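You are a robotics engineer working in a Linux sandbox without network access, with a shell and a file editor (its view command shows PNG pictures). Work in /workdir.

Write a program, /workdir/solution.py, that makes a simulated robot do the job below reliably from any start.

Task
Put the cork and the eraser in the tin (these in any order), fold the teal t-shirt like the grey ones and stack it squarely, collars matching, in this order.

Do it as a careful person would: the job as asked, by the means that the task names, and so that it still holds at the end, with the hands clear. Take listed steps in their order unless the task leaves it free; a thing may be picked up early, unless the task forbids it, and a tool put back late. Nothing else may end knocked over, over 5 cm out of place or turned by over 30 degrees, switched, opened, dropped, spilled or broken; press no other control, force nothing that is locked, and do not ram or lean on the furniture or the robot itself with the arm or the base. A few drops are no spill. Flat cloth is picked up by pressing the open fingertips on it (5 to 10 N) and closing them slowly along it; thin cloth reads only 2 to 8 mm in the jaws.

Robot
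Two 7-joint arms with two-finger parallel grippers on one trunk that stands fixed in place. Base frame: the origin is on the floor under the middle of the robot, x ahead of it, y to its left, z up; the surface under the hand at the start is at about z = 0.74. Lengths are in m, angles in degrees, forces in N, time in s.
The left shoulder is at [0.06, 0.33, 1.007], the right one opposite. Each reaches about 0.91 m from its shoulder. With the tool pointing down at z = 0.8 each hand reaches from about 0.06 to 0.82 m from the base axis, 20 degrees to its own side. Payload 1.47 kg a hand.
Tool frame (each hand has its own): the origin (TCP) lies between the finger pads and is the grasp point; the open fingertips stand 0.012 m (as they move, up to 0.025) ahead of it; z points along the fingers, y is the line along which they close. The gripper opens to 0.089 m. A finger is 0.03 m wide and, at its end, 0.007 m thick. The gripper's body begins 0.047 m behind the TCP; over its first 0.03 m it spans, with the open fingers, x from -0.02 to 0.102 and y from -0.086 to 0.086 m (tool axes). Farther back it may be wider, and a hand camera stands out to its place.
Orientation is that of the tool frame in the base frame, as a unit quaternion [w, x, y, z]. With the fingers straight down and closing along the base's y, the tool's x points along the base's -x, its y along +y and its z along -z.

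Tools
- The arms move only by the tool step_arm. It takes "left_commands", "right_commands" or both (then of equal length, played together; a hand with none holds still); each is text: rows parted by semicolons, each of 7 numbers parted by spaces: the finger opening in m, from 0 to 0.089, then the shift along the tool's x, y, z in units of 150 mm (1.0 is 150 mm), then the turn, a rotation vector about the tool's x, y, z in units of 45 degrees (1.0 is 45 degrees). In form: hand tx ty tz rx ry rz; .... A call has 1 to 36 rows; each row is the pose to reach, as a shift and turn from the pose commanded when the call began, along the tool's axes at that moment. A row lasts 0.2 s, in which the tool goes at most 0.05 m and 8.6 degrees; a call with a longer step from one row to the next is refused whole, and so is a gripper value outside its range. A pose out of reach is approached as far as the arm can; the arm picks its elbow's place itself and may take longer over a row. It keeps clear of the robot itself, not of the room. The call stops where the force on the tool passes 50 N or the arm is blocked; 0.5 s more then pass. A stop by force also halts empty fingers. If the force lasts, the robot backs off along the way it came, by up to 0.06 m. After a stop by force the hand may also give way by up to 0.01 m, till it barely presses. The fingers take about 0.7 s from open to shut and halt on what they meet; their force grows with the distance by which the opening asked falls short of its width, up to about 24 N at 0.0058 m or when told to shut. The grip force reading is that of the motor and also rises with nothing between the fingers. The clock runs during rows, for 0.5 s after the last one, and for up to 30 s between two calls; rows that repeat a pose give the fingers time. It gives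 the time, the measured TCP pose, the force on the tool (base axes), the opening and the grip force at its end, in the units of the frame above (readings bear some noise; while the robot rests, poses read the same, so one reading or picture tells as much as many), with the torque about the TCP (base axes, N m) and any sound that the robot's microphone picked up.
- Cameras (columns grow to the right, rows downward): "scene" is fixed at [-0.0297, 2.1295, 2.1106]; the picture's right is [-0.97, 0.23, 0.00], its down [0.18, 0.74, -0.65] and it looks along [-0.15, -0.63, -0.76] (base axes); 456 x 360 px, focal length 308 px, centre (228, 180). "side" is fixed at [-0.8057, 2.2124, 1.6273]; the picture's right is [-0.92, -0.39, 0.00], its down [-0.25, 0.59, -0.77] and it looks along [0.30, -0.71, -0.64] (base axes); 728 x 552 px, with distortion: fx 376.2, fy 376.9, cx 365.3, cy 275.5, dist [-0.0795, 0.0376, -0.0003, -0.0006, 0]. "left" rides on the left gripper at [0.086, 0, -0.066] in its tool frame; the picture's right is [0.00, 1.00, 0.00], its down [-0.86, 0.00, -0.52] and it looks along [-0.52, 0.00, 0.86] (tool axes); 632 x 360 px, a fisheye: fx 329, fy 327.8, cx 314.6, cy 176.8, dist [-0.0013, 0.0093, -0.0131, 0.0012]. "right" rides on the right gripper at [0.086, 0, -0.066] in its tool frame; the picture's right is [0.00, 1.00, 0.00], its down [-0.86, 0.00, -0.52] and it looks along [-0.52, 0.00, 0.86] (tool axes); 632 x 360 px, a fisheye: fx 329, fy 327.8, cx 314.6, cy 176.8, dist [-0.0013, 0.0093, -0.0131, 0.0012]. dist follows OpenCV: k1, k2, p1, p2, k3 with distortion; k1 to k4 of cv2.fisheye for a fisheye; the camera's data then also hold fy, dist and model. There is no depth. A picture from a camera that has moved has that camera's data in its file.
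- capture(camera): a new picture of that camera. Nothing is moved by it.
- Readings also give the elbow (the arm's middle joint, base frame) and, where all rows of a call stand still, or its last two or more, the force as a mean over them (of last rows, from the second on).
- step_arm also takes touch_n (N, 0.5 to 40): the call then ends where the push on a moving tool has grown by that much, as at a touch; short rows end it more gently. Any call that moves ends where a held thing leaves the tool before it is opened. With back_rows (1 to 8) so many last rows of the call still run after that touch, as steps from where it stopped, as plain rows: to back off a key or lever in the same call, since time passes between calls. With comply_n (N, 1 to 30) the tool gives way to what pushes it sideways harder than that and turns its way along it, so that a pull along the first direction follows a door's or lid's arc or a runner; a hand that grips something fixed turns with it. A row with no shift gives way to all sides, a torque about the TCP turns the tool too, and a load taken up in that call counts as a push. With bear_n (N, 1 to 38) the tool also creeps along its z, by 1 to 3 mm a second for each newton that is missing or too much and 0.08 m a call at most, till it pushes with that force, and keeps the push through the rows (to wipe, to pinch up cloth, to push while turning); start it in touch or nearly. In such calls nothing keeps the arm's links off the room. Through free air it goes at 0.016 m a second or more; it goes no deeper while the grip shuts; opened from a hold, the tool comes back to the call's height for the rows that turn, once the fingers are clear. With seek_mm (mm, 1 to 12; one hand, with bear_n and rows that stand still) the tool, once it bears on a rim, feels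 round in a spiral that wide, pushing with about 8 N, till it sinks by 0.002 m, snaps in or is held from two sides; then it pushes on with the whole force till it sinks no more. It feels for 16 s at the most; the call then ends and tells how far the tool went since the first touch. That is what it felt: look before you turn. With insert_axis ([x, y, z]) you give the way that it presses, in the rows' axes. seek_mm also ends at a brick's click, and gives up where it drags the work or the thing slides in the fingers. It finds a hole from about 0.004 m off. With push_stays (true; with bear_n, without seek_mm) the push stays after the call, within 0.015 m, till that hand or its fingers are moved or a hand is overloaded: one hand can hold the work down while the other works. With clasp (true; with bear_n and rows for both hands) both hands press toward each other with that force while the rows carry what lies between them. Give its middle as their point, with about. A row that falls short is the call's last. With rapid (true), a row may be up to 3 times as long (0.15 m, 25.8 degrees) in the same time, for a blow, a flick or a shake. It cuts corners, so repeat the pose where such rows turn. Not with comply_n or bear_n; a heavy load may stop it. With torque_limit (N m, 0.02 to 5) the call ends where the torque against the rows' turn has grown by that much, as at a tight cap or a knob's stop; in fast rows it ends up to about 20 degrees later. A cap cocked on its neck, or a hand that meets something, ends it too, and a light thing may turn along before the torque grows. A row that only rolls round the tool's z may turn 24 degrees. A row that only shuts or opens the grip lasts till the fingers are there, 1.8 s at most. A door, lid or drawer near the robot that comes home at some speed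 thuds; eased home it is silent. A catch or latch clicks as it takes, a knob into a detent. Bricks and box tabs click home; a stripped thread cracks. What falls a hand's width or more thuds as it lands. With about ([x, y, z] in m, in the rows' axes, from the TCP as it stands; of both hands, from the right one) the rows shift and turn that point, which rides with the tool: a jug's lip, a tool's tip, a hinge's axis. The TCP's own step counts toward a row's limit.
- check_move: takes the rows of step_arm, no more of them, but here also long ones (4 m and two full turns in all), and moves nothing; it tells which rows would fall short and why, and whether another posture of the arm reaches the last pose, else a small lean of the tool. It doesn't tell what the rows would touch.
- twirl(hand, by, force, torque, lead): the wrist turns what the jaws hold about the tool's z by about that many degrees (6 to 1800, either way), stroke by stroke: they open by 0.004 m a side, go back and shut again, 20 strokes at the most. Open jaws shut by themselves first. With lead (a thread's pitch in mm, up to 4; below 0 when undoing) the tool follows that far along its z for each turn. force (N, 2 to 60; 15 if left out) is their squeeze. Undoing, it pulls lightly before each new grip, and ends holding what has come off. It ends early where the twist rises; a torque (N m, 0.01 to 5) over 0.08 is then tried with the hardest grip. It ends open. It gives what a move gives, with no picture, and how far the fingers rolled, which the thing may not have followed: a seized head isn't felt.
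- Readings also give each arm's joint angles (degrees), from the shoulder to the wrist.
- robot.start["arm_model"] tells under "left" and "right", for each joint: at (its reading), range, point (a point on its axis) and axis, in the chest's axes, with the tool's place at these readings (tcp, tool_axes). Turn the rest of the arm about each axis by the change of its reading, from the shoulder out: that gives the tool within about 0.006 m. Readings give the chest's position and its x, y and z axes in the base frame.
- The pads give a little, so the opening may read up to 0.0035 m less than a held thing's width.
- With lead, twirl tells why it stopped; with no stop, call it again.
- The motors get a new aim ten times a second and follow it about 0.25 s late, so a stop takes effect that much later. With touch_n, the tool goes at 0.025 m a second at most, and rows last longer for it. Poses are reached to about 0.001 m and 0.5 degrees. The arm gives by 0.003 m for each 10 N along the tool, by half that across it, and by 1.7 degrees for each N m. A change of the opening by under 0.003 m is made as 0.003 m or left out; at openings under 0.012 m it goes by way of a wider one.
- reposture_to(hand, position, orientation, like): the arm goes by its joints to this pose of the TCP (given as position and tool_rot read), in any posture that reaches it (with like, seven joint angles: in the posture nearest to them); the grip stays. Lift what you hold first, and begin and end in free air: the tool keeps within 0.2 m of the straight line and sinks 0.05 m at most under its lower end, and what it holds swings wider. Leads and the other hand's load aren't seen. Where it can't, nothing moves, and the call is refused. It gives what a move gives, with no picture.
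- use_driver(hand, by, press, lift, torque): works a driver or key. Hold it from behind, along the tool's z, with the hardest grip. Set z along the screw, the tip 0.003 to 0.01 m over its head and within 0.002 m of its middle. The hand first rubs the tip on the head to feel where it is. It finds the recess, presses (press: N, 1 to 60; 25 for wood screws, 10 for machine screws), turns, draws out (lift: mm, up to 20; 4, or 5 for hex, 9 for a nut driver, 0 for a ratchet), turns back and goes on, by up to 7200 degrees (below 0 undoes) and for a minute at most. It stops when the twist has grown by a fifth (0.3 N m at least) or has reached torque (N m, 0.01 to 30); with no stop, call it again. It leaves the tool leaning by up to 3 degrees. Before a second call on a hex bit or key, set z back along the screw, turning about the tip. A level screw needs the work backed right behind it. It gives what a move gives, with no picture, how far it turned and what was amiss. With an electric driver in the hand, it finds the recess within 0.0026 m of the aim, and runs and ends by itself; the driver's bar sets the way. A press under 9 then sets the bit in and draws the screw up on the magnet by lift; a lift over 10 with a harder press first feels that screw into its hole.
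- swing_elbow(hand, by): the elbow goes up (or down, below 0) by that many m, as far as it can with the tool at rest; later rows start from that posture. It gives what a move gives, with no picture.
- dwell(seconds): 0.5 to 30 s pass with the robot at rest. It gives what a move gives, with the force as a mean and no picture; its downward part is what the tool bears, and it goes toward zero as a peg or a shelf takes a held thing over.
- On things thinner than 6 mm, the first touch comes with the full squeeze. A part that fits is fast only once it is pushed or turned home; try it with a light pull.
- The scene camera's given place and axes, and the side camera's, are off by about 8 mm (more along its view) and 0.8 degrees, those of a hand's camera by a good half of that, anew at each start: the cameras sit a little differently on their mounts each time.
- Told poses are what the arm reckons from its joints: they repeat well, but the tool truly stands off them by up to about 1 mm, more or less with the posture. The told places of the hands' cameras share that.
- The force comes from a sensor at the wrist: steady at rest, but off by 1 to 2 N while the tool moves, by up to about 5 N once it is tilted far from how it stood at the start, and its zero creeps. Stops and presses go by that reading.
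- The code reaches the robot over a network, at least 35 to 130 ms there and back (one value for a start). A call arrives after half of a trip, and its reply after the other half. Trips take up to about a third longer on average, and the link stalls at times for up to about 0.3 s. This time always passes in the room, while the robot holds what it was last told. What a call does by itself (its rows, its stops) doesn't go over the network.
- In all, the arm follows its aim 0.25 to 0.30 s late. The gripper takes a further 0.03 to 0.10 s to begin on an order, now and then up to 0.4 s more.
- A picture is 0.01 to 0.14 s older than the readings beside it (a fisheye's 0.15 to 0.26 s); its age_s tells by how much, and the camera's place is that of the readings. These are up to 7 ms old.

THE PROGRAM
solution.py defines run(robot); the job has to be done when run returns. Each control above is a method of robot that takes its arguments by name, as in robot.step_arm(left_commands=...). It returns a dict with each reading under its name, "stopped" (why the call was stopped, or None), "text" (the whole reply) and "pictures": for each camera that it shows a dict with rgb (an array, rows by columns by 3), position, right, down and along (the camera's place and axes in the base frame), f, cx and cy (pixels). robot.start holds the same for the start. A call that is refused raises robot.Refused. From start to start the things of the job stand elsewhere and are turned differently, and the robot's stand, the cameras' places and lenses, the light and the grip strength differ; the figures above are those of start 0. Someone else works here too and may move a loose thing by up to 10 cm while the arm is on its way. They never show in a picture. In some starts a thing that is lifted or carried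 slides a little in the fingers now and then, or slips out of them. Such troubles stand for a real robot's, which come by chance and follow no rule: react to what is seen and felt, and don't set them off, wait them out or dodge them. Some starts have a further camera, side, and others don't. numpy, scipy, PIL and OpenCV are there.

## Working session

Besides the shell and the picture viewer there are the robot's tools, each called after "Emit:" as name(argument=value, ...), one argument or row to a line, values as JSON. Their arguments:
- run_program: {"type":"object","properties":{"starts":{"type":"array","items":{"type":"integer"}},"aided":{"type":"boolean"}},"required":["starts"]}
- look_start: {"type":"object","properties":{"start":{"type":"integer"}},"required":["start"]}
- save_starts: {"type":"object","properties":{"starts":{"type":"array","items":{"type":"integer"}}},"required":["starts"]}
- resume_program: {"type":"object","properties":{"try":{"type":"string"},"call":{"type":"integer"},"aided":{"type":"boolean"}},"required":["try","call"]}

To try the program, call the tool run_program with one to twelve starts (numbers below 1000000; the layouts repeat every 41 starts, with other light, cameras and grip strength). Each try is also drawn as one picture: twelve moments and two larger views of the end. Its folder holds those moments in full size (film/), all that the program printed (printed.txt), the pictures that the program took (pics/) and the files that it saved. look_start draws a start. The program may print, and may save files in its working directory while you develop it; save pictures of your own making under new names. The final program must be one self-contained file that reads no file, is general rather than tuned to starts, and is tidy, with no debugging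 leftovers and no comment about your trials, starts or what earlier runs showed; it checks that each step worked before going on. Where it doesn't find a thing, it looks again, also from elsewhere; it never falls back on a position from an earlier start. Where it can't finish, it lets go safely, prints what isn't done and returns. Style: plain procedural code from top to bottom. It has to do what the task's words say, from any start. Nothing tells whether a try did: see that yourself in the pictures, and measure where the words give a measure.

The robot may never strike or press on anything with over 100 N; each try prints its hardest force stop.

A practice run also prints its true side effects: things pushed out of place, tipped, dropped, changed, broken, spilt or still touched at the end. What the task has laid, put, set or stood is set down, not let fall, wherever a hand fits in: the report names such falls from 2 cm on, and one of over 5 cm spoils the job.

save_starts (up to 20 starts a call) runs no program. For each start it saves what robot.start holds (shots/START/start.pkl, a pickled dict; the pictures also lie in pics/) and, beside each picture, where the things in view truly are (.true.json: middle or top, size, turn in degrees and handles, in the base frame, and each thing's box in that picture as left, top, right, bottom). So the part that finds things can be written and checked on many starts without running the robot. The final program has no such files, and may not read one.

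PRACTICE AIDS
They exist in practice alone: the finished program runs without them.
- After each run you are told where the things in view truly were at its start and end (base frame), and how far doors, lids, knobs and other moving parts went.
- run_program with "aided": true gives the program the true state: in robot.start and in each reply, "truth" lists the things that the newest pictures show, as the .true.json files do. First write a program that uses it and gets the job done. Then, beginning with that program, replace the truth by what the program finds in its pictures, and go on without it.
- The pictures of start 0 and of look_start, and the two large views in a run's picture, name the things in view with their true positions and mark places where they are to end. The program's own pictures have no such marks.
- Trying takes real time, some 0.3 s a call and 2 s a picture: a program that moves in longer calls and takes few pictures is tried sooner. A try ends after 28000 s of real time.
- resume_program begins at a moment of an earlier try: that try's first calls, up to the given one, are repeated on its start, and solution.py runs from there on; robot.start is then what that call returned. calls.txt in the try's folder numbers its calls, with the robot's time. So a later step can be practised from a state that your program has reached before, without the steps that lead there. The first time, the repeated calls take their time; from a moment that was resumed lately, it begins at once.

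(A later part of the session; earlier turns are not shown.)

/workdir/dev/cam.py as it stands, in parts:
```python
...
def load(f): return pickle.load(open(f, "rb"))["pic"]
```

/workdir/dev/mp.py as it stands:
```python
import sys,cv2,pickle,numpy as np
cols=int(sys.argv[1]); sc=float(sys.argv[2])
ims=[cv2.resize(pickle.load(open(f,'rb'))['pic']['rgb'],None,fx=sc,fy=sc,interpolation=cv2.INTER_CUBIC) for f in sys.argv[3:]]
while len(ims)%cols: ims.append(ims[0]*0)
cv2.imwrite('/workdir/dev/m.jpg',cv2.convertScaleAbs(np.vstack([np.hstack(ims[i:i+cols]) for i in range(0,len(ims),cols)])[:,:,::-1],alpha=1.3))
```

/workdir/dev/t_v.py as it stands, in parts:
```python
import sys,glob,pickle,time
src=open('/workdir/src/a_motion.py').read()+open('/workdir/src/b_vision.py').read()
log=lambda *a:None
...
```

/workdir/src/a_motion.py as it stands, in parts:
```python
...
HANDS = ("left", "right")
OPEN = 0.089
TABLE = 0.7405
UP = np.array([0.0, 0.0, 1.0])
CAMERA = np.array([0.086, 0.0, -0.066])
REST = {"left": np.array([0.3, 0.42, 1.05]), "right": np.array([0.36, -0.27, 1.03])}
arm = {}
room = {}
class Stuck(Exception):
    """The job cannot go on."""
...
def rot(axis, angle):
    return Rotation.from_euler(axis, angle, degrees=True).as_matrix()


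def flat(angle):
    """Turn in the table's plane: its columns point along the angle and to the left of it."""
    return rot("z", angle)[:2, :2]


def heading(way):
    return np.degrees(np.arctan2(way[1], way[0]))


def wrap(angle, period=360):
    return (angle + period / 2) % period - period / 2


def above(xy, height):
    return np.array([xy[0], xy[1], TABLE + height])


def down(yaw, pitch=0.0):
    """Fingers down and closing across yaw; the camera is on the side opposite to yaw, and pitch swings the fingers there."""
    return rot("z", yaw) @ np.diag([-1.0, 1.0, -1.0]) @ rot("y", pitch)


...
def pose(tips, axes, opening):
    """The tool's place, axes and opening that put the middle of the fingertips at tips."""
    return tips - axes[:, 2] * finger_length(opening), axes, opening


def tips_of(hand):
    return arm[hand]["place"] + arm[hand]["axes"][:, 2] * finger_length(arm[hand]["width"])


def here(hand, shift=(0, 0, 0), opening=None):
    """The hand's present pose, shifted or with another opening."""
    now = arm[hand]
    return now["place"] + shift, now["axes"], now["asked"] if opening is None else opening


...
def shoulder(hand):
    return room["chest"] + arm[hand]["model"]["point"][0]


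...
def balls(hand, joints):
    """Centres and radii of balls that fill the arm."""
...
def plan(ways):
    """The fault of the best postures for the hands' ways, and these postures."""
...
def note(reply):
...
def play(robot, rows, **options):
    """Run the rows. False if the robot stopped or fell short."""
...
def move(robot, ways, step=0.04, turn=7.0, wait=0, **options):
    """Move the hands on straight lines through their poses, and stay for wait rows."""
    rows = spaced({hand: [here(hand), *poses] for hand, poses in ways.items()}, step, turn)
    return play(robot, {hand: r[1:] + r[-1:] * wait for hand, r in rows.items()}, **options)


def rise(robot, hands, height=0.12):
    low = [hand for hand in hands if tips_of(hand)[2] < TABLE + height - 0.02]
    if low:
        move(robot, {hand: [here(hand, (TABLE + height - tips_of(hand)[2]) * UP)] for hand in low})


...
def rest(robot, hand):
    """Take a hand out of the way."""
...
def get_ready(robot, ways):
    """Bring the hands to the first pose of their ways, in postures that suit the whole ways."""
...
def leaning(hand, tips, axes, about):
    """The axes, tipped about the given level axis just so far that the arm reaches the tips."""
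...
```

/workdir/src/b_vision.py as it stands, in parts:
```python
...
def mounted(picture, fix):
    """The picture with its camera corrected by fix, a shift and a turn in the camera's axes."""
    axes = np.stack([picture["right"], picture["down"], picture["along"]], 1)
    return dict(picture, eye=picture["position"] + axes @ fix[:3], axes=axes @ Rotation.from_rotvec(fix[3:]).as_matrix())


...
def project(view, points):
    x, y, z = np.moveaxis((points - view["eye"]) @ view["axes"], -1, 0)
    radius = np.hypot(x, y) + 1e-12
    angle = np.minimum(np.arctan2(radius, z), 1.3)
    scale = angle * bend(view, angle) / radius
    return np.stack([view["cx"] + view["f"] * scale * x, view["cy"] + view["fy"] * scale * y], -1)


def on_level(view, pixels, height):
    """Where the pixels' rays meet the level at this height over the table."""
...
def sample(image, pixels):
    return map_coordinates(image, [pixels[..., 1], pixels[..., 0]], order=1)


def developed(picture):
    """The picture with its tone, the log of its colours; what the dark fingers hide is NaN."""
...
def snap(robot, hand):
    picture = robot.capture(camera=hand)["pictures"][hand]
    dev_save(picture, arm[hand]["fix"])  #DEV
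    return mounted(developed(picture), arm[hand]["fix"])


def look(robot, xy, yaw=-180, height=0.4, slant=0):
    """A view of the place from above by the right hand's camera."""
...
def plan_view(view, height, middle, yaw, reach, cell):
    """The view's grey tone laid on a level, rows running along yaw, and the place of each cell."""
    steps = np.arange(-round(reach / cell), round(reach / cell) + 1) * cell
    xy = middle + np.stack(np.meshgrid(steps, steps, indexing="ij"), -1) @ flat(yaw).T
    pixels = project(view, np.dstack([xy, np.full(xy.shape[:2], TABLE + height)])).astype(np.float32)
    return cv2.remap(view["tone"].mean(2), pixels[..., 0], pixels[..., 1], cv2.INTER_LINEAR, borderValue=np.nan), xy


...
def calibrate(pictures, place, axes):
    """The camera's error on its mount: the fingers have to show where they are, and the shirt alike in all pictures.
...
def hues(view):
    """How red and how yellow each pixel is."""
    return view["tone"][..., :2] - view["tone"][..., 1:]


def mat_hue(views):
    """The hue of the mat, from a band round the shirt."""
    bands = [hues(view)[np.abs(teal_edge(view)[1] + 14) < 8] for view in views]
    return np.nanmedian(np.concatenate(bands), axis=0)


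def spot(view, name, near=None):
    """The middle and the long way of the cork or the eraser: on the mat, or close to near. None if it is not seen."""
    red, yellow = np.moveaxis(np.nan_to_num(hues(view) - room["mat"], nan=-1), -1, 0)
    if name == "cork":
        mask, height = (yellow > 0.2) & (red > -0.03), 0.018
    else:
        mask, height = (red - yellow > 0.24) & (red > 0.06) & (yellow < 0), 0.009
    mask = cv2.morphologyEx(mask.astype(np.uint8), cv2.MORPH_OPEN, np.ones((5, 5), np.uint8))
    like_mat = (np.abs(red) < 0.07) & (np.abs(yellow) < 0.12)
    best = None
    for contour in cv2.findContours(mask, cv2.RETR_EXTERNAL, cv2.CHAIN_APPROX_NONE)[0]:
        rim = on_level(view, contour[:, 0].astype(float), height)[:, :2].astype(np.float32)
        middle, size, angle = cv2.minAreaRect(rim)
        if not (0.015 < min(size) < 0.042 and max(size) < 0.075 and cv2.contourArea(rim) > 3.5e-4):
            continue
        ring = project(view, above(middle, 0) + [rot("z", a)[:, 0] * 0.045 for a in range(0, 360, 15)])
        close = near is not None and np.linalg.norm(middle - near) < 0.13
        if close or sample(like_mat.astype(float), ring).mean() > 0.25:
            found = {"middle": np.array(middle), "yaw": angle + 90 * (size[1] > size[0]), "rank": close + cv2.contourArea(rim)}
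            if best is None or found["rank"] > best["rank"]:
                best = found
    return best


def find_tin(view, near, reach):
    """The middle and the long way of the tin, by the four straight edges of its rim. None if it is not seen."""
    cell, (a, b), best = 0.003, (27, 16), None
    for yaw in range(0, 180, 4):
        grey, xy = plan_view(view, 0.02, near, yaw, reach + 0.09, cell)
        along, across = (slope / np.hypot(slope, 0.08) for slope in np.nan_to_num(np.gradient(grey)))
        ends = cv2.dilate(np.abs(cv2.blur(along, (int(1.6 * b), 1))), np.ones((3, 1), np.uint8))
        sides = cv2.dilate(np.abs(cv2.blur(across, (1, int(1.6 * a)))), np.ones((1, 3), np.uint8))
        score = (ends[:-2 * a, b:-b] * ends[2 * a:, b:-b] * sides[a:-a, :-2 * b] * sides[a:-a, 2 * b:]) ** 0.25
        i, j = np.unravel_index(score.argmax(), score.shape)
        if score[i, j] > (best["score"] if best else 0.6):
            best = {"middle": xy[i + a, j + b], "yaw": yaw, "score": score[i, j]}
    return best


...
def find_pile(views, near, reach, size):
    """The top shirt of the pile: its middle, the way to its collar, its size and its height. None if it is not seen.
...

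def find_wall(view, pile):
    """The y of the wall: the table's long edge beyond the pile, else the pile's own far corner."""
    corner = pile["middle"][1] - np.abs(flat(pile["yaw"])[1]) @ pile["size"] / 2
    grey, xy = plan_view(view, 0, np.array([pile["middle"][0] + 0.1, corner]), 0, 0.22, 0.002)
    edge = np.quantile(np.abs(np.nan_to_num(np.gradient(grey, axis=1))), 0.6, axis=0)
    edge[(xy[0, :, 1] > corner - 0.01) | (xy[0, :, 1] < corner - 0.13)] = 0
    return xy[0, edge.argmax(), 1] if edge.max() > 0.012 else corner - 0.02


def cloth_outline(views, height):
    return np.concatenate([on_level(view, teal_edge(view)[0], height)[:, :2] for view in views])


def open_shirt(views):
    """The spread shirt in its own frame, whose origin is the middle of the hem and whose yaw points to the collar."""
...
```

```bash
cd /workdir/src && python3 - <<'EOF'
s=open('b_vision.py').read()
a=s.index('def spot('); b=s.index('def find_tin(')
s=s[:a]+'''def spot(views, name, near=None):
    """The middle and the long way of the cork or the eraser: close to near, or else on the mat. None if it is not seen."""
    best = None
    for view in views:
        red, yellow = np.moveaxis(np.nan_to_num(hues(view) - room["mat"], nan=-1), -1, 0)
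        if name == "cork":
            tint, height = np.where(red > -0.03, yellow / 0.37, 0), 0.018
        else:
            tint, height = np.where((red > 0.06) & (yellow < 0), (red - yellow) / 0.45, 0), 0.009
        mask = cv2.morphologyEx((tint > 0.55).astype(np.uint8), cv2.MORPH_OPEN, np.ones((5, 5), np.uint8))
        like_mat = ((np.abs(red) < 0.07) & (np.abs(yellow) < 0.12)).astype(float)
        for contour in cv2.findContours(mask, cv2.RETR_EXTERNAL, cv2.CHAIN_APPROX_NONE)[0]:
            pixels = contour[:, 0].astype(float)
            rim = on_level(view, pixels, height)[:, :2].astype(np.float32)
            middle, size, angle = cv2.minAreaRect(rim)
            strong = np.median(sample(tint, (pixels + pixels.mean(0)) / 2)) > 0.7
            if not (strong and 0.015 < min(size) < 0.042 and max(size) < 0.075 and cv2.contourArea(rim) > 3.5e-4):
                continue
            ring = project(view, above(middle, 0) + [rot("z", a)[:, 0] * 0.04 for a in range(0, 360, 15)])
            rank = sample(like_mat, ring).mean()
            if near is not None:
                rank += max(1.5 - np.linalg.norm(middle - near) / 0.11, 0)
            if rank > (best["rank"] if best else 0.35):
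                best = {"middle": np.array(middle), "yaw": angle + 90 * (size[1] > size[0]), "rank": rank}
    return best


'''+s[b:]
a=s.index('def find_wall('); b=s.index('def cloth_outline(')
s=s[:a]+'''def find_wall(views, pile):
    """The y of the wall: just behind the table's long edge beyond the pile, else just behind the pile."""
    corner = pile["middle"][1] - np.abs(flat(pile["yaw"])[1]) @ pile["size"] / 2
    edge = 0
    for view in views:
        grey, xy = plan_view(view, 0, np.array([pile["middle"][0] + 0.1, corner]), 0, 0.22, 0.002)
        edge = edge + np.median(np.abs(np.nan_to_num(np.gradient(grey, axis=1))), axis=0) / len(views)
    edge[(xy[0, :, 1] > corner - 0.01) | (xy[0, :, 1] < corner - 0.13)] = 0
    return xy[0, edge.argmax(), 1] - 0.012 if edge.max() > 0.008 else corner - 0.02


'''+s[b:]
open('b_vision.py','w').write(s)
EOF
cat > c_tin.py <<'EOF'

# ---------------------------------------------------------------- looking round

def survey(robot):
    """Calibrate the hands' cameras, find the pile and the wall, and give the views taken."""
    first = {hand: developed(robot.start["pictures"][hand]) for hand in HANDS}
    place, axes = arm["right"]["place"], arm["right"]["axes"]
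    arm["left"]["fix"] = calibrate([first["left"]], arm["left"]["place"], arm["left"]["axes"])
    arm["right"]["fix"] = calibrate([first["right"]], place, axes)
    centres, radii = balls("right", arm["right"]["joints"][None])
    room["wall"] = (centres[0, :, 1] - radii).min()
    move(robot, {"left": [(REST["left"], arm["left"]["axes"], OPEN)]})

    views = [first["right"], look(robot, np.array([0.47, 0.22]), -90, 0.42, 8), look(robot, np.array([0.51, 0.03]), -180, 0.45)]
    rim = cloth_outline(views[1:], 0)
    if len(rim) < 300:
        raise Stuck("the teal t-shirt is not in sight")
    room["middle"] = np.percentile(rim, [1, 99], axis=0).mean(0)
    views.append(look(robot, room["middle"] + [0.02, -0.37], -270, 0.42, 8))
    arm["right"]["fix"] = calibrate(views, place, axes)
    views = [mounted(view, arm["right"]["fix"]) for view in views]
    room["mat"] = mat_hue(views)

    room["shirt"] = open_shirt(views[1:]) or measure_shirt(robot)
    guess = np.array([0.495 * room["shirt"]["length"], 1.1 * room["shirt"]["half"]])
    rough = find_pile(views[-1:], room["middle"] + [-0.03, -0.42], 0.2, guess)
    room["pile"] = rough or {"middle": room["middle"] + [-0.05, -0.42], "size": guess}
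    views += locate_pile(robot)
    room["wall"] = find_wall(views[-3:], room["pile"])
    room["tin"] = find_tin(views[-1], room["middle"] + [0.15, -0.35], 0.25)
    log("survey", room["middle"], room["wall"], room["pile"], room["tin"])  #DEV
    return views


def locate_pile(robot):
    """Measure the pile from two places above it, and give the two views."""
    near, size = room["pile"]["middle"], room["pile"]["size"]
    for shift in ((0, 0), (0, 0), (0.12, 0.04), (-0.08, 0.04)):
        views = [look(robot, near + shift + [along, 0], -270, 0.34, 8) for along in (-0.03, 0.07)]
        pile = find_pile(views, near, 0.18, size)
        if pile:
            seen_whole = np.abs(pile["middle"] - near - shift).max() < 0.05
            near = pile["middle"]
            if seen_whole:
                room["pile"] = pile
                return views
    raise Stuck("the pile of grey shirts is not in sight")


def locate_tin(robot):
    """Find the tin from above, and give the view."""
    near = room["tin"]["middle"] if room["tin"] else room["middle"] + [0.2, -0.35]
    for shift, yaw, height in (((0, 0.01), -180, 0.3), ((-0.04, 0.04), -270, 0.42), ((0, 0.2), -180, 0.42), ((-0.2, 0.1), -270, 0.42)):
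        view = look(robot, near + shift, yaw, height, 8)
        room["tin"] = find_tin(view, near + shift, 0.2)
        if room["tin"]:
            log("tin", room["tin"])  #DEV
            return view
    raise Stuck("the tin is not in sight")


def search(robot, name, near):
    """Look for the cork or the eraser, first where it was and then all round the shirt."""
    round_shirt = [((-0.05, -0.28), -270), ((-0.05, 0.27), -90), ((-0.08, 0), -180), ((-0.05, -0.12), -90), ((0.17, -0.3), -180), ((0.17, 0.1), -180)]
    places = [] if near is None else [(near, -180), (near, -90)]
    for xy, yaw in places + [(room["middle"] + shift, yaw) for shift, yaw in round_shirt]:
        thing = spot([look(robot, np.maximum(xy, [0.3, room["wall"] + 0.2]), yaw, 0.38)], name, near)
        if thing:
            return thing
    raise Stuck(f"the {name} is not in sight")


def measure_shirt(robot):
    for shift, yaw in (((0, 0), -180), ((0.04, 0.03), -165), ((-0.04, -0.03), -195)):
        views = [look(robot, room["middle"] + shift + [along, 0], yaw, 0.44) for along in (-0.05, 0.04)]
        shirt = open_shirt(views)
        if shirt:
            return shirt
    raise Stuck("the teal t-shirt does not lie spread out")


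# ---------------------------------------------------------------- the cork and the eraser

def grip_for(hand, name, thing, goal):
    """How to take the thing and how to set it down at goal, with the same lean so that it lands as it stood."""
    def lean(xy, yaw):
        return leaning(hand, above(xy, 0.05), down(yaw), down(yaw)[:, 1])[1]

    def outward(xy):
        return heading(shoulder(hand) - above(xy, 0))

    start = outward(thing["middle"])
    if name == "cork":
        choices = [(start, 0.06, 0)]
    else:
        choices = [(start + wrap(thing["yaw"] + turn - start, 180), opening, cost) for turn, opening, cost in ((0, 0.055, 0), (90, 0.07, 20))]
    yaw, opening, _ = min(choices, key=lambda choice: lean(thing["middle"], choice[0]) + choice[2])
    pitch = max(lean(thing["middle"], yaw), lean(goal, outward(goal)))
    height = (0.012 if name == "cork" else 0.005) + 0.015 * np.sin(np.radians(pitch))
    return {"take": down(yaw, pitch), "put": down(outward(goal), pitch), "pitch": pitch, "opening": opening, "height": height}


def set_down(robot, hand, xy, height):
    """Lower the held thing till it stands, and let go. False, still holding it, if it meets something higher up."""
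    axes = arm[hand]["axes"]
    if move(robot, {hand: [pose(above(xy, height + 0.008), axes, 0)]}, step=0.004, touch_n=3):
        move(robot, {hand: [pose(above(xy, height - 0.008), axes, 0)]}, step=0.002, touch_n=2.5)
    log("set down at %.4f" % (tips_of(hand)[2] - TABLE - height))  #DEV
    if tips_of(hand)[2] > TABLE + height + 0.013 and arm[hand]["width"] > 0.012:
        move(robot, {hand: [here(hand, 0.02 * UP)]})
        return False
    move(robot, {hand: [here(hand, opening=arm[hand]["width"] + 0.014)]}, wait=1)
    move(robot, {hand: [here(hand, 0.03 * UP)]}, step=0.015)
    return True


def carry(robot, name, thing, goal):
    """One try at bringing the thing to goal; the left hand brings over what the right one cannot reach.

    Gives the place to look for the thing afterwards, and whether it was set down there.
    """
    hand, floor = "right", 0.004
    if grip_for(hand, name, thing, goal)["pitch"] > 33:
        hand, floor, goal = "left", 0.0, room["middle"] + [-0.12, -0.21]
    pile = room["pile"]["middle"]
    for _ in range(4):
        grip, xy = grip_for(hand, name, thing, goal), thing["middle"]
        hover = pose(above(xy, 0.11), grip["take"], grip["opening"])
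        taking = pose(above(xy, grip["height"]), grip["take"], 0.03)[:2] + (grip["opening"],)
        past_pile = [min(goal[0], pile[0] + 0.17), max(goal[1], pile[1] + 0.17, min(xy[1], pile[1] + 0.3))]
        way = [pose(above(point, grip["height"] + 0.034), grip[turn], 0) for point, turn in ((xy, "take"), (past_pile, "put"), (goal, "put"))]
        get_ready(robot, {hand: [hover, taking, *way]})
        move(robot, {hand: [hover]}, wait=2)
        thing = spot([snap(robot, hand)], name, xy)
        log("hover", name, xy, thing, "pitch", grip["pitch"], "opening", grip["opening"])  #DEV
        if thing is None:
            return xy, False
        if np.linalg.norm(thing["middle"] - xy) < 0.015:
            break
    else:
        return thing["middle"], False

    shift = np.append(thing["middle"] - xy, 0)
    xy = thing["middle"]
    taking, way[0] = ((place + shift, axes, opening) for place, axes, opening in (taking, way[0]))
    move(robot, {hand: [(taking[0] + 0.04 * UP, *taking[1:])]})
    thing = spot([snap(robot, hand)], name, xy)
    log("low", thing)  #DEV
    if thing and np.linalg.norm(thing["middle"] - xy) > 0.012:
        return thing["middle"], False
    if not move(robot, {hand: [taking]}, step=0.005, touch_n=4):
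        return xy, False
    move(robot, {hand: [here(hand, opening=0)]})
    log("gripped %.4f" % arm[hand]["width"])  #DEV
    if arm[hand]["width"] < 0.012:
        move(robot, {hand: [here(hand, opening=grip["opening"])]})
        return xy, False

    move(robot, {hand: way}, step=0.03)
    if arm[hand]["width"] < 0.012:
        return tips_of(hand)[:2], False
    if np.linalg.norm(tips_of(hand)[:2] - goal) < 0.01 and set_down(robot, hand, goal, grip["height"] + floor):
        return goal, hand == "right"
    move(robot, {hand: way[1::-1]}, step=0.03)
    if not set_down(robot, hand, xy, grip["height"] + 0.004):
        raise Stuck(f"there is no free place for the {name}")
    return xy, False


def in_tin(thing):
    offset = (thing["middle"] - room["tin"]["middle"]) @ flat(room["tin"]["yaw"])
    return abs(offset[0]) < 0.078 and abs(offset[1]) < 0.043


def stow(robot, name, other, views):
    """Put the thing into the tin, at the end that the other one leaves free, and see that it lies there."""
    thing = spot(views, name) or search(robot, name, None)
    view = room.pop("tin view", None) or locate_tin(robot)
    for _ in range(8):
        middle, along = room["tin"]["middle"], flat(room["tin"]["yaw"])[:, 0]
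        taken = spot([view], other, middle)
        side = -np.sign((taken["middle"] - middle) @ along) if taken and in_tin(taken) else -np.sign(along[0] + 1e-6)
        near, delivered = carry(robot, name, thing, middle + 0.034 * side * along)
        view = locate_tin(robot)
        thing = spot([view], name, near if not delivered else room["tin"]["middle"])
        log("after carry", name, delivered, thing)  #DEV
        if thing and in_tin(thing):
            room["tin view"] = view
            return
        thing = search(robot, name, near)
    raise Stuck(f"the {name} did not get into the tin")

EOF
cat > dev_head.py <<'EOF'
import pickle as _pk, numpy as _np
_np.set_printoptions(precision=4, suppress=True, linewidth=220, legacy="1.25")
_LOG = open("log.txt", "w", buffering=1); _D = {"t": 0.0, "n": 0}
def log(*a): print("%6.1f" % _D["t"], *a, file=_LOG)
def dev_note(reply):
    _D["t"] = reply["time_s"]; _D["last"] = reply
    for line in reply["text"].split("\n"):
        if any(k in line for k in ("leant", "sound", "heard", "out of reach", "keeps clear", "short by")): log("!!", line[:160])
def dev_save(picture, fix):
    _D["n"] += 1
    _pk.dump(dict(pic=picture, fix=fix), open("v%02d.pkl" % _D["n"], "wb")); log("picture v%02d" % _D["n"])
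def status(tag):
    r = _D["last"]
    log(tag, *["| %s tip=%s F=%s w=%.4f" % (h[0], _np.round(tips_of(h) - [0, 0, TABLE], 4), _np.round(r[h + "_force"], 1), arm[h]["width"]) for h in HANDS])
def checkpoint(name):
    _pk.dump((arm, {k: v for k, v in room.items() if k != "tin view"}), open("state_%s.pkl" % name, "wb")); log("== checkpoint", name)
def restore(robot, run, name):
    a, r = _pk.load(open("/workdir/runs/%s/state_%s.pkl" % (run, name), "rb")); arm.update(a); room.update(r); note(robot.start)
def side_view(robot, eye, target):
    rest(robot, "right")
    a = _np.array(target, float) - eye; a /= _np.linalg.norm(a)
    r = _np.cross(a, UP); r /= _np.linalg.norm(r); d = _np.cross(a, r)
    R = _np.stack([r, d, a], 1) @ _np.array([[0, 1, 0], [-0.856, 0, -0.517], [-0.517, 0, 0.856]])
    R = Rotation.from_matrix(R).as_matrix()
    get_ready(robot, {"left": [(eye - R @ CAMERA, R, OPEN)]})
    move(robot, {"left": [here("left", opening=OPEN)]})
    snap(robot, "left")
EOF
cat > e_run.py <<'EOF'

def begin(robot):
    room["chest"] = np.array(robot.start["chest position"], float)
    for hand in HANDS:
        arm[hand] = {"model": robot.start["arm_model"][hand], "asked": OPEN}
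    note(robot.start)
EOF
cat > x1.py <<'EOF'
def run(robot):
    begin(robot)
    views = survey(robot); checkpoint("survey")
    stow(robot, "cork", "eraser", views)
    stow(robot, "eraser", "cork", views); checkpoint("tin")
EOF
cat > mk.sh <<'EOF'
#!/bin/bash
cd /workdir/src; cat dev_head.py a_motion.py b_vision.py c_tin.py $(ls d_*.py 2>/dev/null) e_run.py "$@" > ../solution.py; python3 -m py_compile ../solution.py
EOF
chmod +x mk.sh; ./mk.sh x1.py; python3 -c "
import pickle; s=pickle.load(open('/workdir/shots/0/start.pkl','rb')); print(list(s))"
```

```text
['stopped', 'text', 'time_s', 'left_position', 'left_tool_rot', 'left_force', 'left_wrist_torque', 'left_gripper_width', 'left_grasp_force', 'left_joint angles', 'left_elbow', 'right_position', 'right_tool_rot', 'right_force', 'right_wrist_torque', 'right_gripper_width', 'right_grasp_force', 'right_joint angles', 'right_elbow', 'chest position', 'chest axes', 'pictures', 'arm_model']
```

Emit:
run_program(
  starts=[0],
)

```text
start 0: the program ran to its end; ended at 73 s after 45 calls; force stops 0; side effects: none; picture: runs/025_start0/film.png
truly, at the start (base frame, m): cork middle [0.401, -0.205, 0.757], turned -32.0 degrees; tin top [0.754, -0.316, 0.744], turned -68.0 degrees; eraser middle [0.349, 0.251, 0.748], turned 150.0 degrees; teal t-shirt middle [0.521, 0.02, 0.742], its own corners (two of the hem, then the upper outer ends) [[0.29, -0.146, 0.742], [0.289, 0.187, 0.742], [0.636, 0.273, 0.743], [0.636, -0.232, 0.743]], the middle of its top edge [0.724, 0.02, 0.742], 100% lying open; palette middle [0.393, 0.383, 0.749], turned -90.0 degrees; thimble cup middle [0.32, 0.381, 0.753], turned -90.0 degrees; model cradle middle [0.486, 0.41, 0.747], turned -90.0 degrees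; folded grey t-shirt middle [0.426, -0.428, 0.771], turned -88.0 degrees; wooden painting handle middle [0.398, 0.453, 0.768], turned -90.0 degrees; folded grey t-shirt middle [0.436, -0.424, 0.75], turned -91.0 degrees; coal store middle [0.582, 0.44, 0.774], turned -90.0 degrees; thimble cup middle [0.32, 0.443, 0.753], turned -90.0 degrees
truly, at the end (base frame, m): cork middle [0.792, -0.313, 0.761], turned 121.0 degrees; tin top [0.758, -0.314, 0.744], turned -66.0 degrees; eraser middle [0.772, -0.343, 0.752], turned 0.0 degrees; teal t-shirt middle [0.521, 0.02, 0.742], its own corners (two of the hem, then the upper outer ends) [[0.29, -0.146, 0.742], [0.289, 0.187, 0.742], [0.636, 0.273, 0.743], [0.636, -0.232, 0.743]], the middle of its top edge [0.724, 0.02, 0.742], 100% lying open; tin middle [0.758, -0.314, 0.75], turned -66.0 degrees; thimble cup middle [0.32, 0.443, 0.753], turned -90.0 degrees; thimble cup middle [0.32, 0.381, 0.753], turned -90.0 degrees; wooden painting handle middle [0.398, 0.453, 0.768], turned -90.0 degrees; palette middle [0.393, 0.383, 0.749], turned -90.0 degrees; folded grey t-shirt middle [0.426, -0.428, 0.771], turned -88.0 degrees; folded grey t-shirt middle [0.436, -0.424, 0.75], turned -91.0 degrees; purple brush middle [0.374, 0.566, 0.756], turned 1.0 degrees; drip tray middle [0.315, 0.579, 0.746], turned -90.0 degrees; model cradle middle [0.486, 0.41, 0.747], turned -90.0 degrees; coal store middle [0.582, 0.44, 0.774], turned -90.0 degrees
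```

```bash
cd /workdir && cut -c1-210 runs/025_start0/log.txt | sed 's/array//g'; python3 dev/mp.py 4 0.75 runs/025_start0/v0[6-9].pkl runs/025_start0/v1*.pkl
```

```text
   0.0 calibrated [ 0.563  -3.1525 -7.8251] [ 0.0284 -0.0447 -0.2681] True
   0.0 calibrated [4.6031 0.111  6.8709] [0.0242 0.1536 0.1763] True
   2.4 plan ['right'] 0.00 gap 0.224 wall 0.117 faults 0.00 0.00
   5.0 picture v01
   5.0 plan ['right'] 0.00 gap 0.267 wall 0.136 faults 0.00 0.00
   8.2 picture v02
   8.2 plan ['right'] 0.00 gap 0.455 wall 0.113 faults 0.00 0.00
  10.5 picture v03
  10.5 calibrated [ 5.7349 -0.6202  6.7951] [-0.4082 -0.3006  0.2709] True
  10.5 plan ['right'] 0.00 gap 0.501 wall 0.087 faults 0.00 0.00
  15.1 picture v04
  15.1 plan ['right'] 0.00 gap 0.522 wall 0.076 faults 0.00 0.00
  16.5 picture v05
  16.5 survey [0.5161 0.0212] -0.5506387315818744 {'middle': ([ 0.4267, -0.4281]), 'yaw': 2.81147173741968, 'height': 0.03157529843304188, 'size': ([0.219 , 0.1785]), 'score': 0.7840993606361094} None
  16.5 == checkpoint survey
  16.5 plan ['right'] 0.00 gap 0.540 wall 0.076 faults 0.00 0.00
  21.6 picture v06
  21.6 tin {'middle': ([ 0.7556, -0.3125]), 'yaw': 112, 'score': 0.98358935}
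  21.6 plan ['right'] 0.00 gap 0.490 wall 0.072 faults 0.00 0.00
  25.1 picture v07
  25.1 hover cork [ 0.4028 -0.207 ] {'middle': ([ 0.3986, -0.207 ]), 'yaw': 178.04827880859375, 'rank': 2.253108330783818} pitch 0 opening 0.06
  26.3 picture v08
  26.3 low {'middle': ([ 0.3972, -0.2092]), 'yaw': 0.2651154398918152, 'rank': 2.1436924360963827}
  30.1 gripped 0.0274
  37.6 play ended: short 0.0077 stopped in row 7 (right hand): the force on the tool changed by as much as was asked; the commanded pose now lies on the row's line, as far along as t
  37.6 set down at -0.0004
  41.3 plan ['right'] 0.00 gap 0.540 wall 0.084 faults 0.00 0.00
  44.7 picture v09
  44.7 tin {'middle': ([ 0.7562, -0.312 ]), 'yaw': 112, 'score': 0.9884097}
  44.7 after carry cork True {'middle': ([ 0.7484, -0.2797]), 'yaw': 0.05052465945482254, 'rank': 1.272993437347538}
  44.7 plan ['right'] 0.00 gap 0.063 wall 0.107 faults 0.00 0.00
  49.2 picture v10
  49.2 hover eraser [0.3484 0.2518] {'middle': ([0.3496, 0.2505]), 'yaw': 150.7552833557129, 'rank': 2.4838816779452744} pitch 3 opening 0.055
  50.3 picture v11
  50.3 low {'middle': ([0.3501, 0.25  ]), 'yaw': 150.5557098388672, 'rank': 2.3264312219424967}
  54.1 gripped 0.0212
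  65.2 play ended: short 0.0077 stopped in row 7 (right hand): the force on the tool changed by as much as was asked; the commanded pose now lies on the row's line, as far along as t
  65.2 set down at -0.0008
  69.0 plan ['right'] 0.00 gap 0.540 wall 0.085 faults 0.00 0.00
  72.6 picture v12
  72.6 tin {'middle': ([ 0.7585, -0.3075]), 'yaw': 112, 'score': 0.9276281}
  72.6 after carry eraser True {'middle': ([ 0.7736, -0.3427]), 'yaw': 179.4642333984375, 'rank': 1.1519217195088025}
  72.6 == checkpoint tin
```

View /workdir/dev/m.jpg

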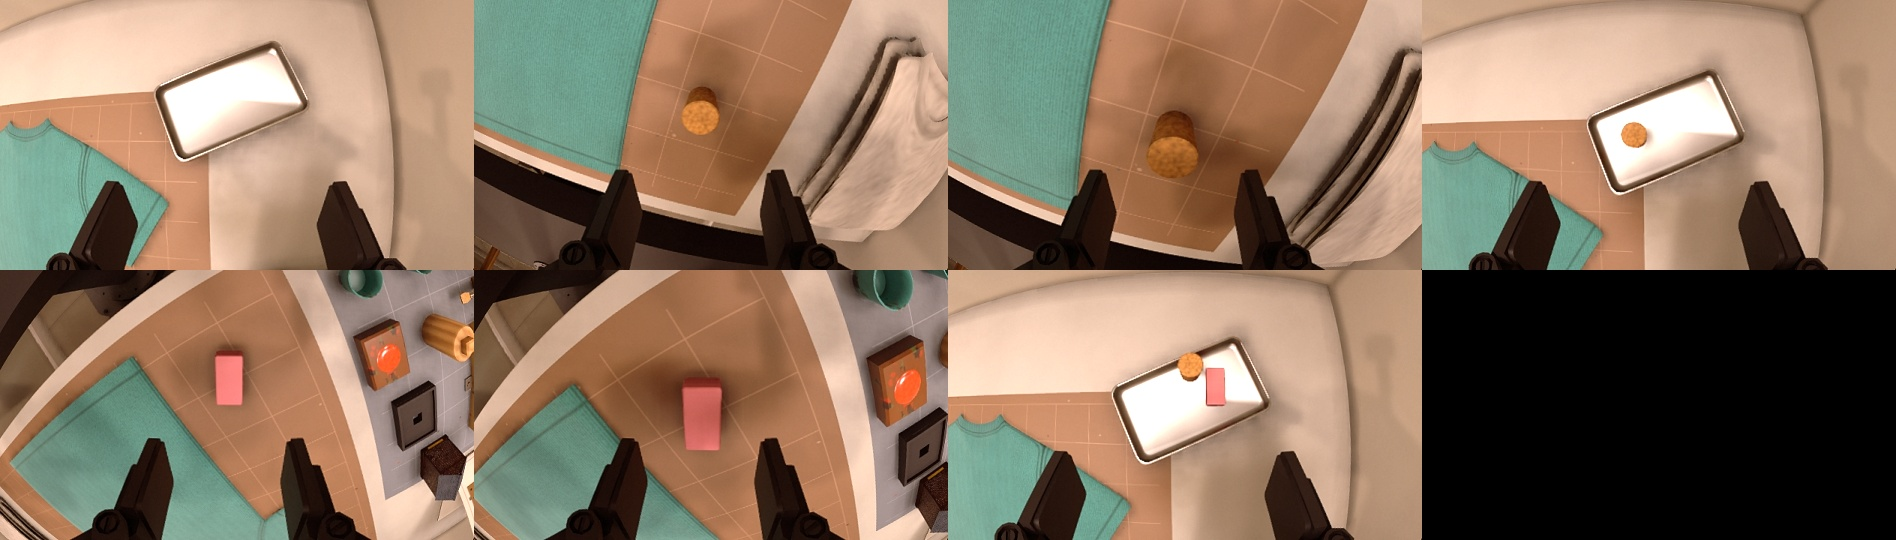

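```bash
cd /workdir/src && python3 - <<'EOF'
s=open('c_tin.py').read()
s=s.replace('grip["height"] + 0.034)','grip["height"] + 0.042)').replace('-np.sign(along[0] + 1e-6)','-np.sign(along[1] + 1e-6)')
s=s.replace('''    room["tin"] = find_tin(views[-1], room["middle"] + [0.15, -0.35], 0.25)
''','''    room["tin"] = find_tin(views[-1], room["middle"] + [0.15, -0.35], 0.25) or find_tin(views[-3], room["middle"] + [0.15, -0.35], 0.25)
''')
open('c_tin.py','w').write(s)
EOF
cat > d_fold.py <<'EOF'

# ---------------------------------------------------------------- handling cloth

def edge_grip(edge, way, camera, opening, dip=4, clear=0.004):
    """A pinch of the cloth's edge: one finger stands clear of it on the mat, the other on the cloth.

    way points from the edge into the cloth, camera to the side for the hand's camera; dip lowers the outer finger.
    """
    yaw = heading(way) + (90 if flat(heading(way))[:, 1] @ camera < 0 else -90)
    grip = {"way": np.append(way, 0), "level": down(yaw), "opening": opening, "depth": opening - clear,
            "open at": edge + (opening / 2 - clear) * way, "shut at": edge + (opening - clear) * way}
    grip["axes"] = rolled(grip, -dip)
    return grip


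def rolled(grip, angle):
    """The grip's axes with the fingers swung back toward the edge."""
    return Rotation.from_rotvec(np.cross(UP, grip["way"]) * angle, degrees=True).as_matrix() @ grip["level"]


def approach(grip, height):
    return pose(above(grip["open at"], height), grip["axes"], grip["opening"])


def pinch(robot, grips, thickness):
    """Press the open fingers on the cloth and close them, the inner one staying in its place. True if all hold cloth."""
    move(robot, {hand: [approach(grip, thickness + 0.03)] for hand, grip in grips.items()}, wait=1)
    move(robot, {hand: [approach(grip, thickness)] for hand, grip in grips.items()}, step=0.015, wait=1)
    play(robot, {hand: [here(hand)] * 6 for hand in grips}, bear_n=6)
    status("pressed")  #DEV
    closed = np.minimum(np.arange(1, 11) / 8, 1)
    play(robot, {hand: [here(hand, f * grip["way"] * grip["opening"] / 2, (1 - f) * grip["opening"]) for f in closed] for hand, grip in grips.items()}, bear_n=6)
    status("pinched")  #DEV
    return holding(grips)


def holding(hands):
    return all(arm[hand]["width"] > 0.0012 for hand in hands)


def arch(start, end, first_axes, last_axes, count):
    """Poses that take pinched cloth over a crease: up and down like a roof, so that it neither drags nor pleats."""
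    span = np.linalg.norm((end - start)[:2])
    turn = Rotation.from_matrix(last_axes @ first_axes.T).as_rotvec()
    poses = []
    for f in np.arange(1, count + 1) / count:
        lift = span * ((1.1 * f) ** -8 + (0.8 * (1 - f) + 1e-6) ** -8) ** -0.125
        axes = Rotation.from_rotvec(turn * max(f - 0.3, 0) / 0.7).as_matrix() @ first_axes
        poses.append(pose(start + f * (end - start) + lift * UP, axes, 0))
    return poses


def release(robot, shifts, opening=0.026):
    """Open the fingers and stroke the pinched edge out with them."""
    move(robot, {hand: [here(hand, opening=opening)] for hand in shifts}, wait=2)
    move(robot, {hand: [here(hand, shift)] for hand, shift in shifts.items()}, step=0.012)
    move(robot, {hand: [here(hand, 0.03 * UP)] for hand in shifts}, step=0.015)
    rise(robot, shifts)


def lay_over(robot, grips, spans, thickness, height, roll):
    """Pinch edges and lay each over by its span, the fingers ending at this height. True if the cloth stayed in the fingers."""
    ends, ways = {}, {}
    for hand, grip in grips.items():
        start = above(grip["shut at"], 0.003)
        end = above(grip["shut at"], height) + (spans[hand] - 2 * grip["depth"]) * grip["way"]
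        far = end + 0.035 * grip["way"]
        for angle in (roll, 0):
            axes, lean = leaning(hand, far, rolled(grip, angle), np.array([0.0, 1.0, 0.0]))
            if lean == 0:
                break
        ends[hand] = (end, axes)
        ways[hand] = [approach(grip, 0.1), approach(grip, 0), *arch(start, end, grip["axes"], axes, 8), pose(far, axes, 0)]
    get_ready(robot, ways)
    if pinch(robot, grips, thickness):
        count = 10 + int(max(spans.values()) / 0.02)
        rows = {hand: arch(tips_of(hand), end, arm[hand]["axes"], axes, count) for hand, (end, axes) in ends.items()}
        if _D.get("film"):  #DEV
            for part in np.array_split(np.arange(count), 3):  #DEV
                play(robot, {h: [r[i] for i in part] for h, r in rows.items()}); snap(robot, _D["film"] if _D["film"] in rows else list(rows)[0])  #DEV
        else:  #DEV
            play(robot, rows)
        status("over")  #DEV
    held = holding(grips)
    release(robot, {hand: 0.035 * grip["way"] * held + 0.002 * UP for hand, grip in grips.items()})
    return held


def slide(robot, start, goal, turn, thickness):
    """Press the open right hand on the cloth at start, and slide it over the mat to goal while turning it."""
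    count = int(abs(turn) // 60) + 1
    options = []
    for yaw in (0, -90, -180, -270):
        way = [pose(above(start + f * (goal - start), thickness), down(yaw + f * turn), 0.08) for f in np.arange(count + 1) / count]
        way.insert(0, (way[0][0] + 0.09 * UP, *way[0][1:]))
        options.append((plan({"right": way})[0] + 0.01 * (yaw % 180 > 0), way))
    way = min(options, key=lambda option: option[0])[1]
    get_ready(robot, {"right": way})
    move(robot, {"right": [(way[1][0] + 0.02 * UP, *way[1][1:])]}, wait=1)
    move(robot, {"right": way[1:2]}, step=0.012, wait=1)
    play(robot, {"right": [here("right")] * 8}, bear_n=4)
    status("pressed")  #DEV
    for place, axes, opening in way[2:]:
        move(robot, {"right": [(np.append(place[:2], arm["right"]["place"][2]), axes, opening)]}, step=0.008, turn=5, bear_n=4)
    status("slid")  #DEV
    move(robot, {"right": [here("right", 0.03 * UP)]}, step=0.015)


def cloth_box(rim, yaw):
    """Folded cloth whose long way is roughly yaw: a frame at the middle of its rear end, its length and width, and its rim in that frame."""
    for _ in range(3):
        u, v = (rim @ flat(yaw)).T
        rear, front = np.percentile(u, [2, 98])
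        middle = np.percentile(v, [3, 97]).mean()
        sides = [(u > rear + 0.025) & (u < front - 0.04) & (sign * (v - middle) > 0) for sign in (-1, 1)]
        if min(side.sum() for side in sides) < 20:
            return None
        yaw += np.mean([heading([1, np.polyfit(u[side], v[side], 1)[0]]) for side in sides])
    right, left = (np.median(v[side]) for side in sides)
    origin = np.array([np.median(u[(u < rear + 0.025) & (np.abs(v - middle) < 0.06)]), (left + right) / 2])
    own = rim @ flat(yaw) - origin
    return {"origin": flat(yaw) @ origin, "yaw": yaw, "length": np.percentile(own[:, 0], 99.5), "half": (left - right) / 2, "rim": own}


def at(cloth, u, v):
    return cloth["origin"] + flat(cloth["yaw"]) @ [u, v]


def side_of(cloth, sign, u, reach=0.015):
    """How far out the cloth's edge lies on that side, around u."""
    rim = cloth["rim"]
    near = sign * rim[np.abs(rim[:, 0] - u) < reach, 1]
    return np.percentile(near[near > 0], 90) if (near > 0).any() else cloth["half"]


def end_of(cloth, v, reach=0.015):
    """How far the cloth's front end lies along it, around v."""
    rim = cloth["rim"]
    near = rim[(np.abs(rim[:, 1] - v) < reach) & (rim[:, 0] > 0.6 * cloth["length"]), 0]
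    return np.percentile(near, 90) if len(near) else cloth["length"]

EOF
cat > x2.py <<'EOF'
def describe(tag, c):
    log(tag, c["origin"], "yaw %.1f len %.4f half %.4f" % (c["yaw"], c["length"], c["half"]))
    us = np.arange(0.02, c["length"] - 0.02, 0.04)
    log("   left ", np.round([side_of(c, 1, u, 0.01) * 1000 for u in us])); log("   right", np.round([side_of(c, -1, u, 0.01) * 1000 for u in us]))
    log("   end  ", np.round([end_of(c, v, 0.005) * 1000 for v in np.arange(-0.08, 0.081, 0.02)]))

def fold_sleeve(robot, shirt, sign):
    hand = HANDS[sign < 0]
    along, left = flat(shirt["yaw"]).T
    u, v = shirt["cuffs"][sign]
    grip = edge_grip(at(shirt, u - 0.006, v), -sign * left, -along, 0.034, clear=0.003)
    rest(robot, HANDS[sign > 0])
    return lay_over(robot, {hand: grip}, {hand: 2 * (abs(v) - shirt["half"] - 0.004)}, 0.006, 0.012, 20)

def fold_side(robot, shirt, sign, half):
    far, near = HANDS[::sign]
    along, left = flat(shirt["yaw"]).T
    grips, spans = {}, {}
    for hand, u, g, extra in ((near, 0.02, 0.034, 0.006), (far, 0.76 * shirt["length"], 0.038, -0.008)):
        v = side_of(shirt, sign, u)
        grips[hand] = edge_grip(at(shirt, u, sign * v), -sign * left, -along, g)
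        spans[hand] = 2 * (v - half) + extra
    return lay_over(robot, grips, spans, 0.008, 0.015, 20)

def in_frame(shirt, view, height):
    return dict(shirt, rim=(cloth_outline([view], height) - shirt["origin"]) @ flat(shirt["yaw"]))

def run(robot):
    restore(robot, "025_start0", "tin")
    shirt = measure_shirt(robot); describe("shirt", shirt)
    fold_sleeve(robot, shirt, -1)
    fold_sleeve(robot, shirt, 1)
    shirt = in_frame(shirt, look(robot, at(shirt, 0.2, 0), -180, 0.43), 0.004); describe("sleeves", shirt)
    room["shirt"] = shirt; checkpoint("sleeves")
    fold_side(robot, shirt, 1, 0.093)
    fold_side(robot, shirt, -1, 0.093)
    view = look(robot, at(shirt, 0.22, 0), -90, 0.33)
    room["strip"] = cloth_box(cloth_outline([view], 0.005), shirt["yaw"]); describe("strip", room["strip"]); checkpoint("strip")
EOF
./mk.sh x2.py; tail -2 ../runs/025_start0/calls.txt | cut -c1-100
```

```text
44 72.6 s step_arm
45 72.7 s capture
```

Emit:
resume_program(
  try="025_start0",
  call=45,
)

```text
start 0: the program ran to its end; ended at 184 s after 57 calls; force stops 0; side effects: none; picture: runs/026_start0/film.png
truly, at the start (base frame, m): cork middle [0.401, -0.205, 0.757], turned -32.0 degrees; tin top [0.754, -0.316, 0.744], turned -68.0 degrees; eraser middle [0.349, 0.251, 0.748], turned 150.0 degrees; teal t-shirt middle [0.521, 0.02, 0.742], its own corners (two of the hem, then the upper outer ends) [[0.29, -0.146, 0.742], [0.289, 0.187, 0.742], [0.636, 0.273, 0.743], [0.636, -0.232, 0.743]], the middle of its top edge [0.724, 0.02, 0.742], 100% lying open; palette middle [0.393, 0.383, 0.749], turned -90.0 degrees; thimble cup middle [0.32, 0.381, 0.753], turned -90.0 degrees; model cradle middle [0.486, 0.41, 0.747], turned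 -90.0 degrees; folded grey t-shirt middle [0.426, -0.428, 0.771], turned -88.0 degrees; wooden painting handle middle [0.398, 0.453, 0.768], turned -90.0 degrees; folded grey t-shirt middle [0.436, -0.424, 0.75], turned -91.0 degrees; coal store middle [0.582, 0.44, 0.774], turned -90.0 degrees; thimble cup middle [0.32, 0.443, 0.753], turned -90.0 degrees
truly, at the end (base frame, m): cork middle [0.792, -0.313, 0.761], turned 121.0 degrees; tin top [0.758, -0.314, 0.744], turned -66.0 degrees; eraser middle [0.772, -0.343, 0.752], turned 0.0 degrees; teal t-shirt middle [0.524, 0.021, 0.75], its own corners (two of the hem, then the upper outer ends) [[0.295, -0.072, 0.742], [0.314, 0.058, 0.754], [0.631, 0.042, 0.756], [0.628, -0.004, 0.766]], the middle of its top edge [0.717, 0.009, 0.742], 48% lying open; thimble cup middle [0.32, 0.443, 0.753], turned -90.0 degrees; thimble cup middle [0.32, 0.381, 0.753], turned -90.0 degrees; wooden painting handle middle [0.398, 0.453, 0.768], turned -90.0 degrees; palette middle [0.393, 0.383, 0.749], turned -90.0 degrees; purple brush middle [0.374, 0.566, 0.756], turned 1.0 degrees; drip tray middle [0.315, 0.579, 0.746], turned -90.0 degrees; model cradle middle [0.486, 0.41, 0.747], turned -90.0 degrees; coal store middle [0.582, 0.44, 0.774], turned -90.0 degrees; tin middle [0.758, -0.314, 0.75], turned -66.0 degrees
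```

```bash
cd /workdir && cut -c1-170 runs/026_start0/log.txt | grep -v -E "plan \[.* 0\.00 gap" | sed 's/array//g'; python3 dev/mp.py 2 1.5 runs/026_start0/v0[34].pkl
```

```text
  74.7 picture v01
  76.0 picture v02
  76.0 shirt [0.2886 0.0217] yaw -0.1 len 0.4488 half 0.1652
  76.0    left  [165. 166. 166. 166. 166. 166. 214. 242. 258. 208. 130.]
  76.0    right [166. 165. 166. 166. 166. 166. 213. 240. 258. 210. 131.]
  76.0    end   [434. 447. 443. 436. 434. 436. 443. 447. 434.]
  85.9 pressed | l tip=[0.2995 0.4195 0.2975] F=[-0.3 -0.1  0.4] w=0.0889 | r tip=[ 0.6194 -0.2232  0.0017] F=[-1.1 -0.8  5.3] w=0.0335
  89.1 pinched | l tip=[0.2995 0.4195 0.2975] F=[-0.2 -0.1  0.3] w=0.0889 | r tip=[ 0.6209 -0.2063  0.0016] F=[-0.2 -1.6  6.1] w=0.0032
  93.3 over | l tip=[0.2996 0.4194 0.2974] F=[-0.3 -0.3  0.4] w=0.0889 | r tip=[ 0.6172 -0.0888  0.009 ] F=[ 0.1 -0.3  0.1] w=0.0032
 108.3 pressed | l tip=[0.6188 0.266  0.0015] F=[-3.1  0.7  6.2] w=0.0346 | r tip=[ 0.3599 -0.2701  0.2648] F=[ 0.2 -0.4 -0.1] w=0.0263
 110.9 pinched | l tip=[0.62   0.2497 0.0015] F=[0.  1.6 6.1] w=0.0025 | r tip=[ 0.3599 -0.27    0.2647] F=[ 0.3 -0.3  0. ] w=0.0263
 115.2 over | l tip=[0.6156 0.1308 0.0083] F=[-0.8 -1.2  0.2] w=0.0025 | r tip=[ 0.36   -0.2701  0.2647] F=[ 0.  -0.5  0. ] w=0.0263
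 127.5 picture v03
 127.5 sleeves [0.2886 0.0217] yaw -0.1 len 0.4488 half 0.1652
 127.5    left  [163. 160. 157. 155. 151. 147. 143. 148. 146. 140.  94.]
 127.5    right [145. 165. 160. 158. 154. 149. 143. 144. 140. 135.  95.]
 127.5    end   [417. 425. 449. 435. 432. 434. 449. 437. 430.]
 127.5 == checkpoint sleeves
 138.6 pressed | l tip=[0.631  0.1506 0.0021] F=[-1.9  0.5  5.7] w=0.0382 | r tip=[0.3091 0.1717 0.0013] F=[-0.5 -0.8  6.3] w=0.0349
 141.2 pinched | l tip=[0.6319 0.1337 0.0033] F=[-0.8  1.9  5.5] w=0.0043 | r tip=[0.3092 0.1564 0.0019] F=[-0.1  1.1  5.2] w=0.0025
 145.3 over | l tip=[0.6277 0.1016 0.0107] F=[-1.1 -1.1  0.1] w=0.0043 | r tip=[0.3079 0.0662 0.011 ] F=[0.1 0.2 0.3] w=0.0025
 166.4 pressed | l tip=[ 0.3082 -0.1021  0.0032] F=[-1.1 -0.7  5.9] w=0.0338 | r tip=[ 0.6308 -0.1023  0.0027] F=[-1.8 -0.2  5.6] w=0.0385
 169.1 pinched | l tip=[ 0.3092 -0.0855  0.0026] F=[-0.6 -1.6  5.8] w=0.0040 | r tip=[ 0.6318 -0.085   0.0036] F=[ 0.3 -1.4  5.4] w=0.0040
 172.5 over | l tip=[ 0.3075 -0.0498  0.0116] F=[-0.2  0.8  0.5] w=0.0036 | r tip=[ 0.6279 -0.0661  0.0112] F=[-0.3 -0.5  0.5] w=0.0040
 184.2 picture v04
 184.2 strip [0.2927 0.013 ] yaw 1.1 len 0.4428 half 0.0879
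 184.2    left  [97. 96. 96. 92. 89. 87. 81. 76. 73. 74. 59.]
 184.2    right [88. 88. 90. 91. 91. 89. 87. 82. 79. 73. 31.]
 184.2    end   [330. 397. 403. 435. 443. 440. 439. 422. 350.]
 184.2 == checkpoint strip
```

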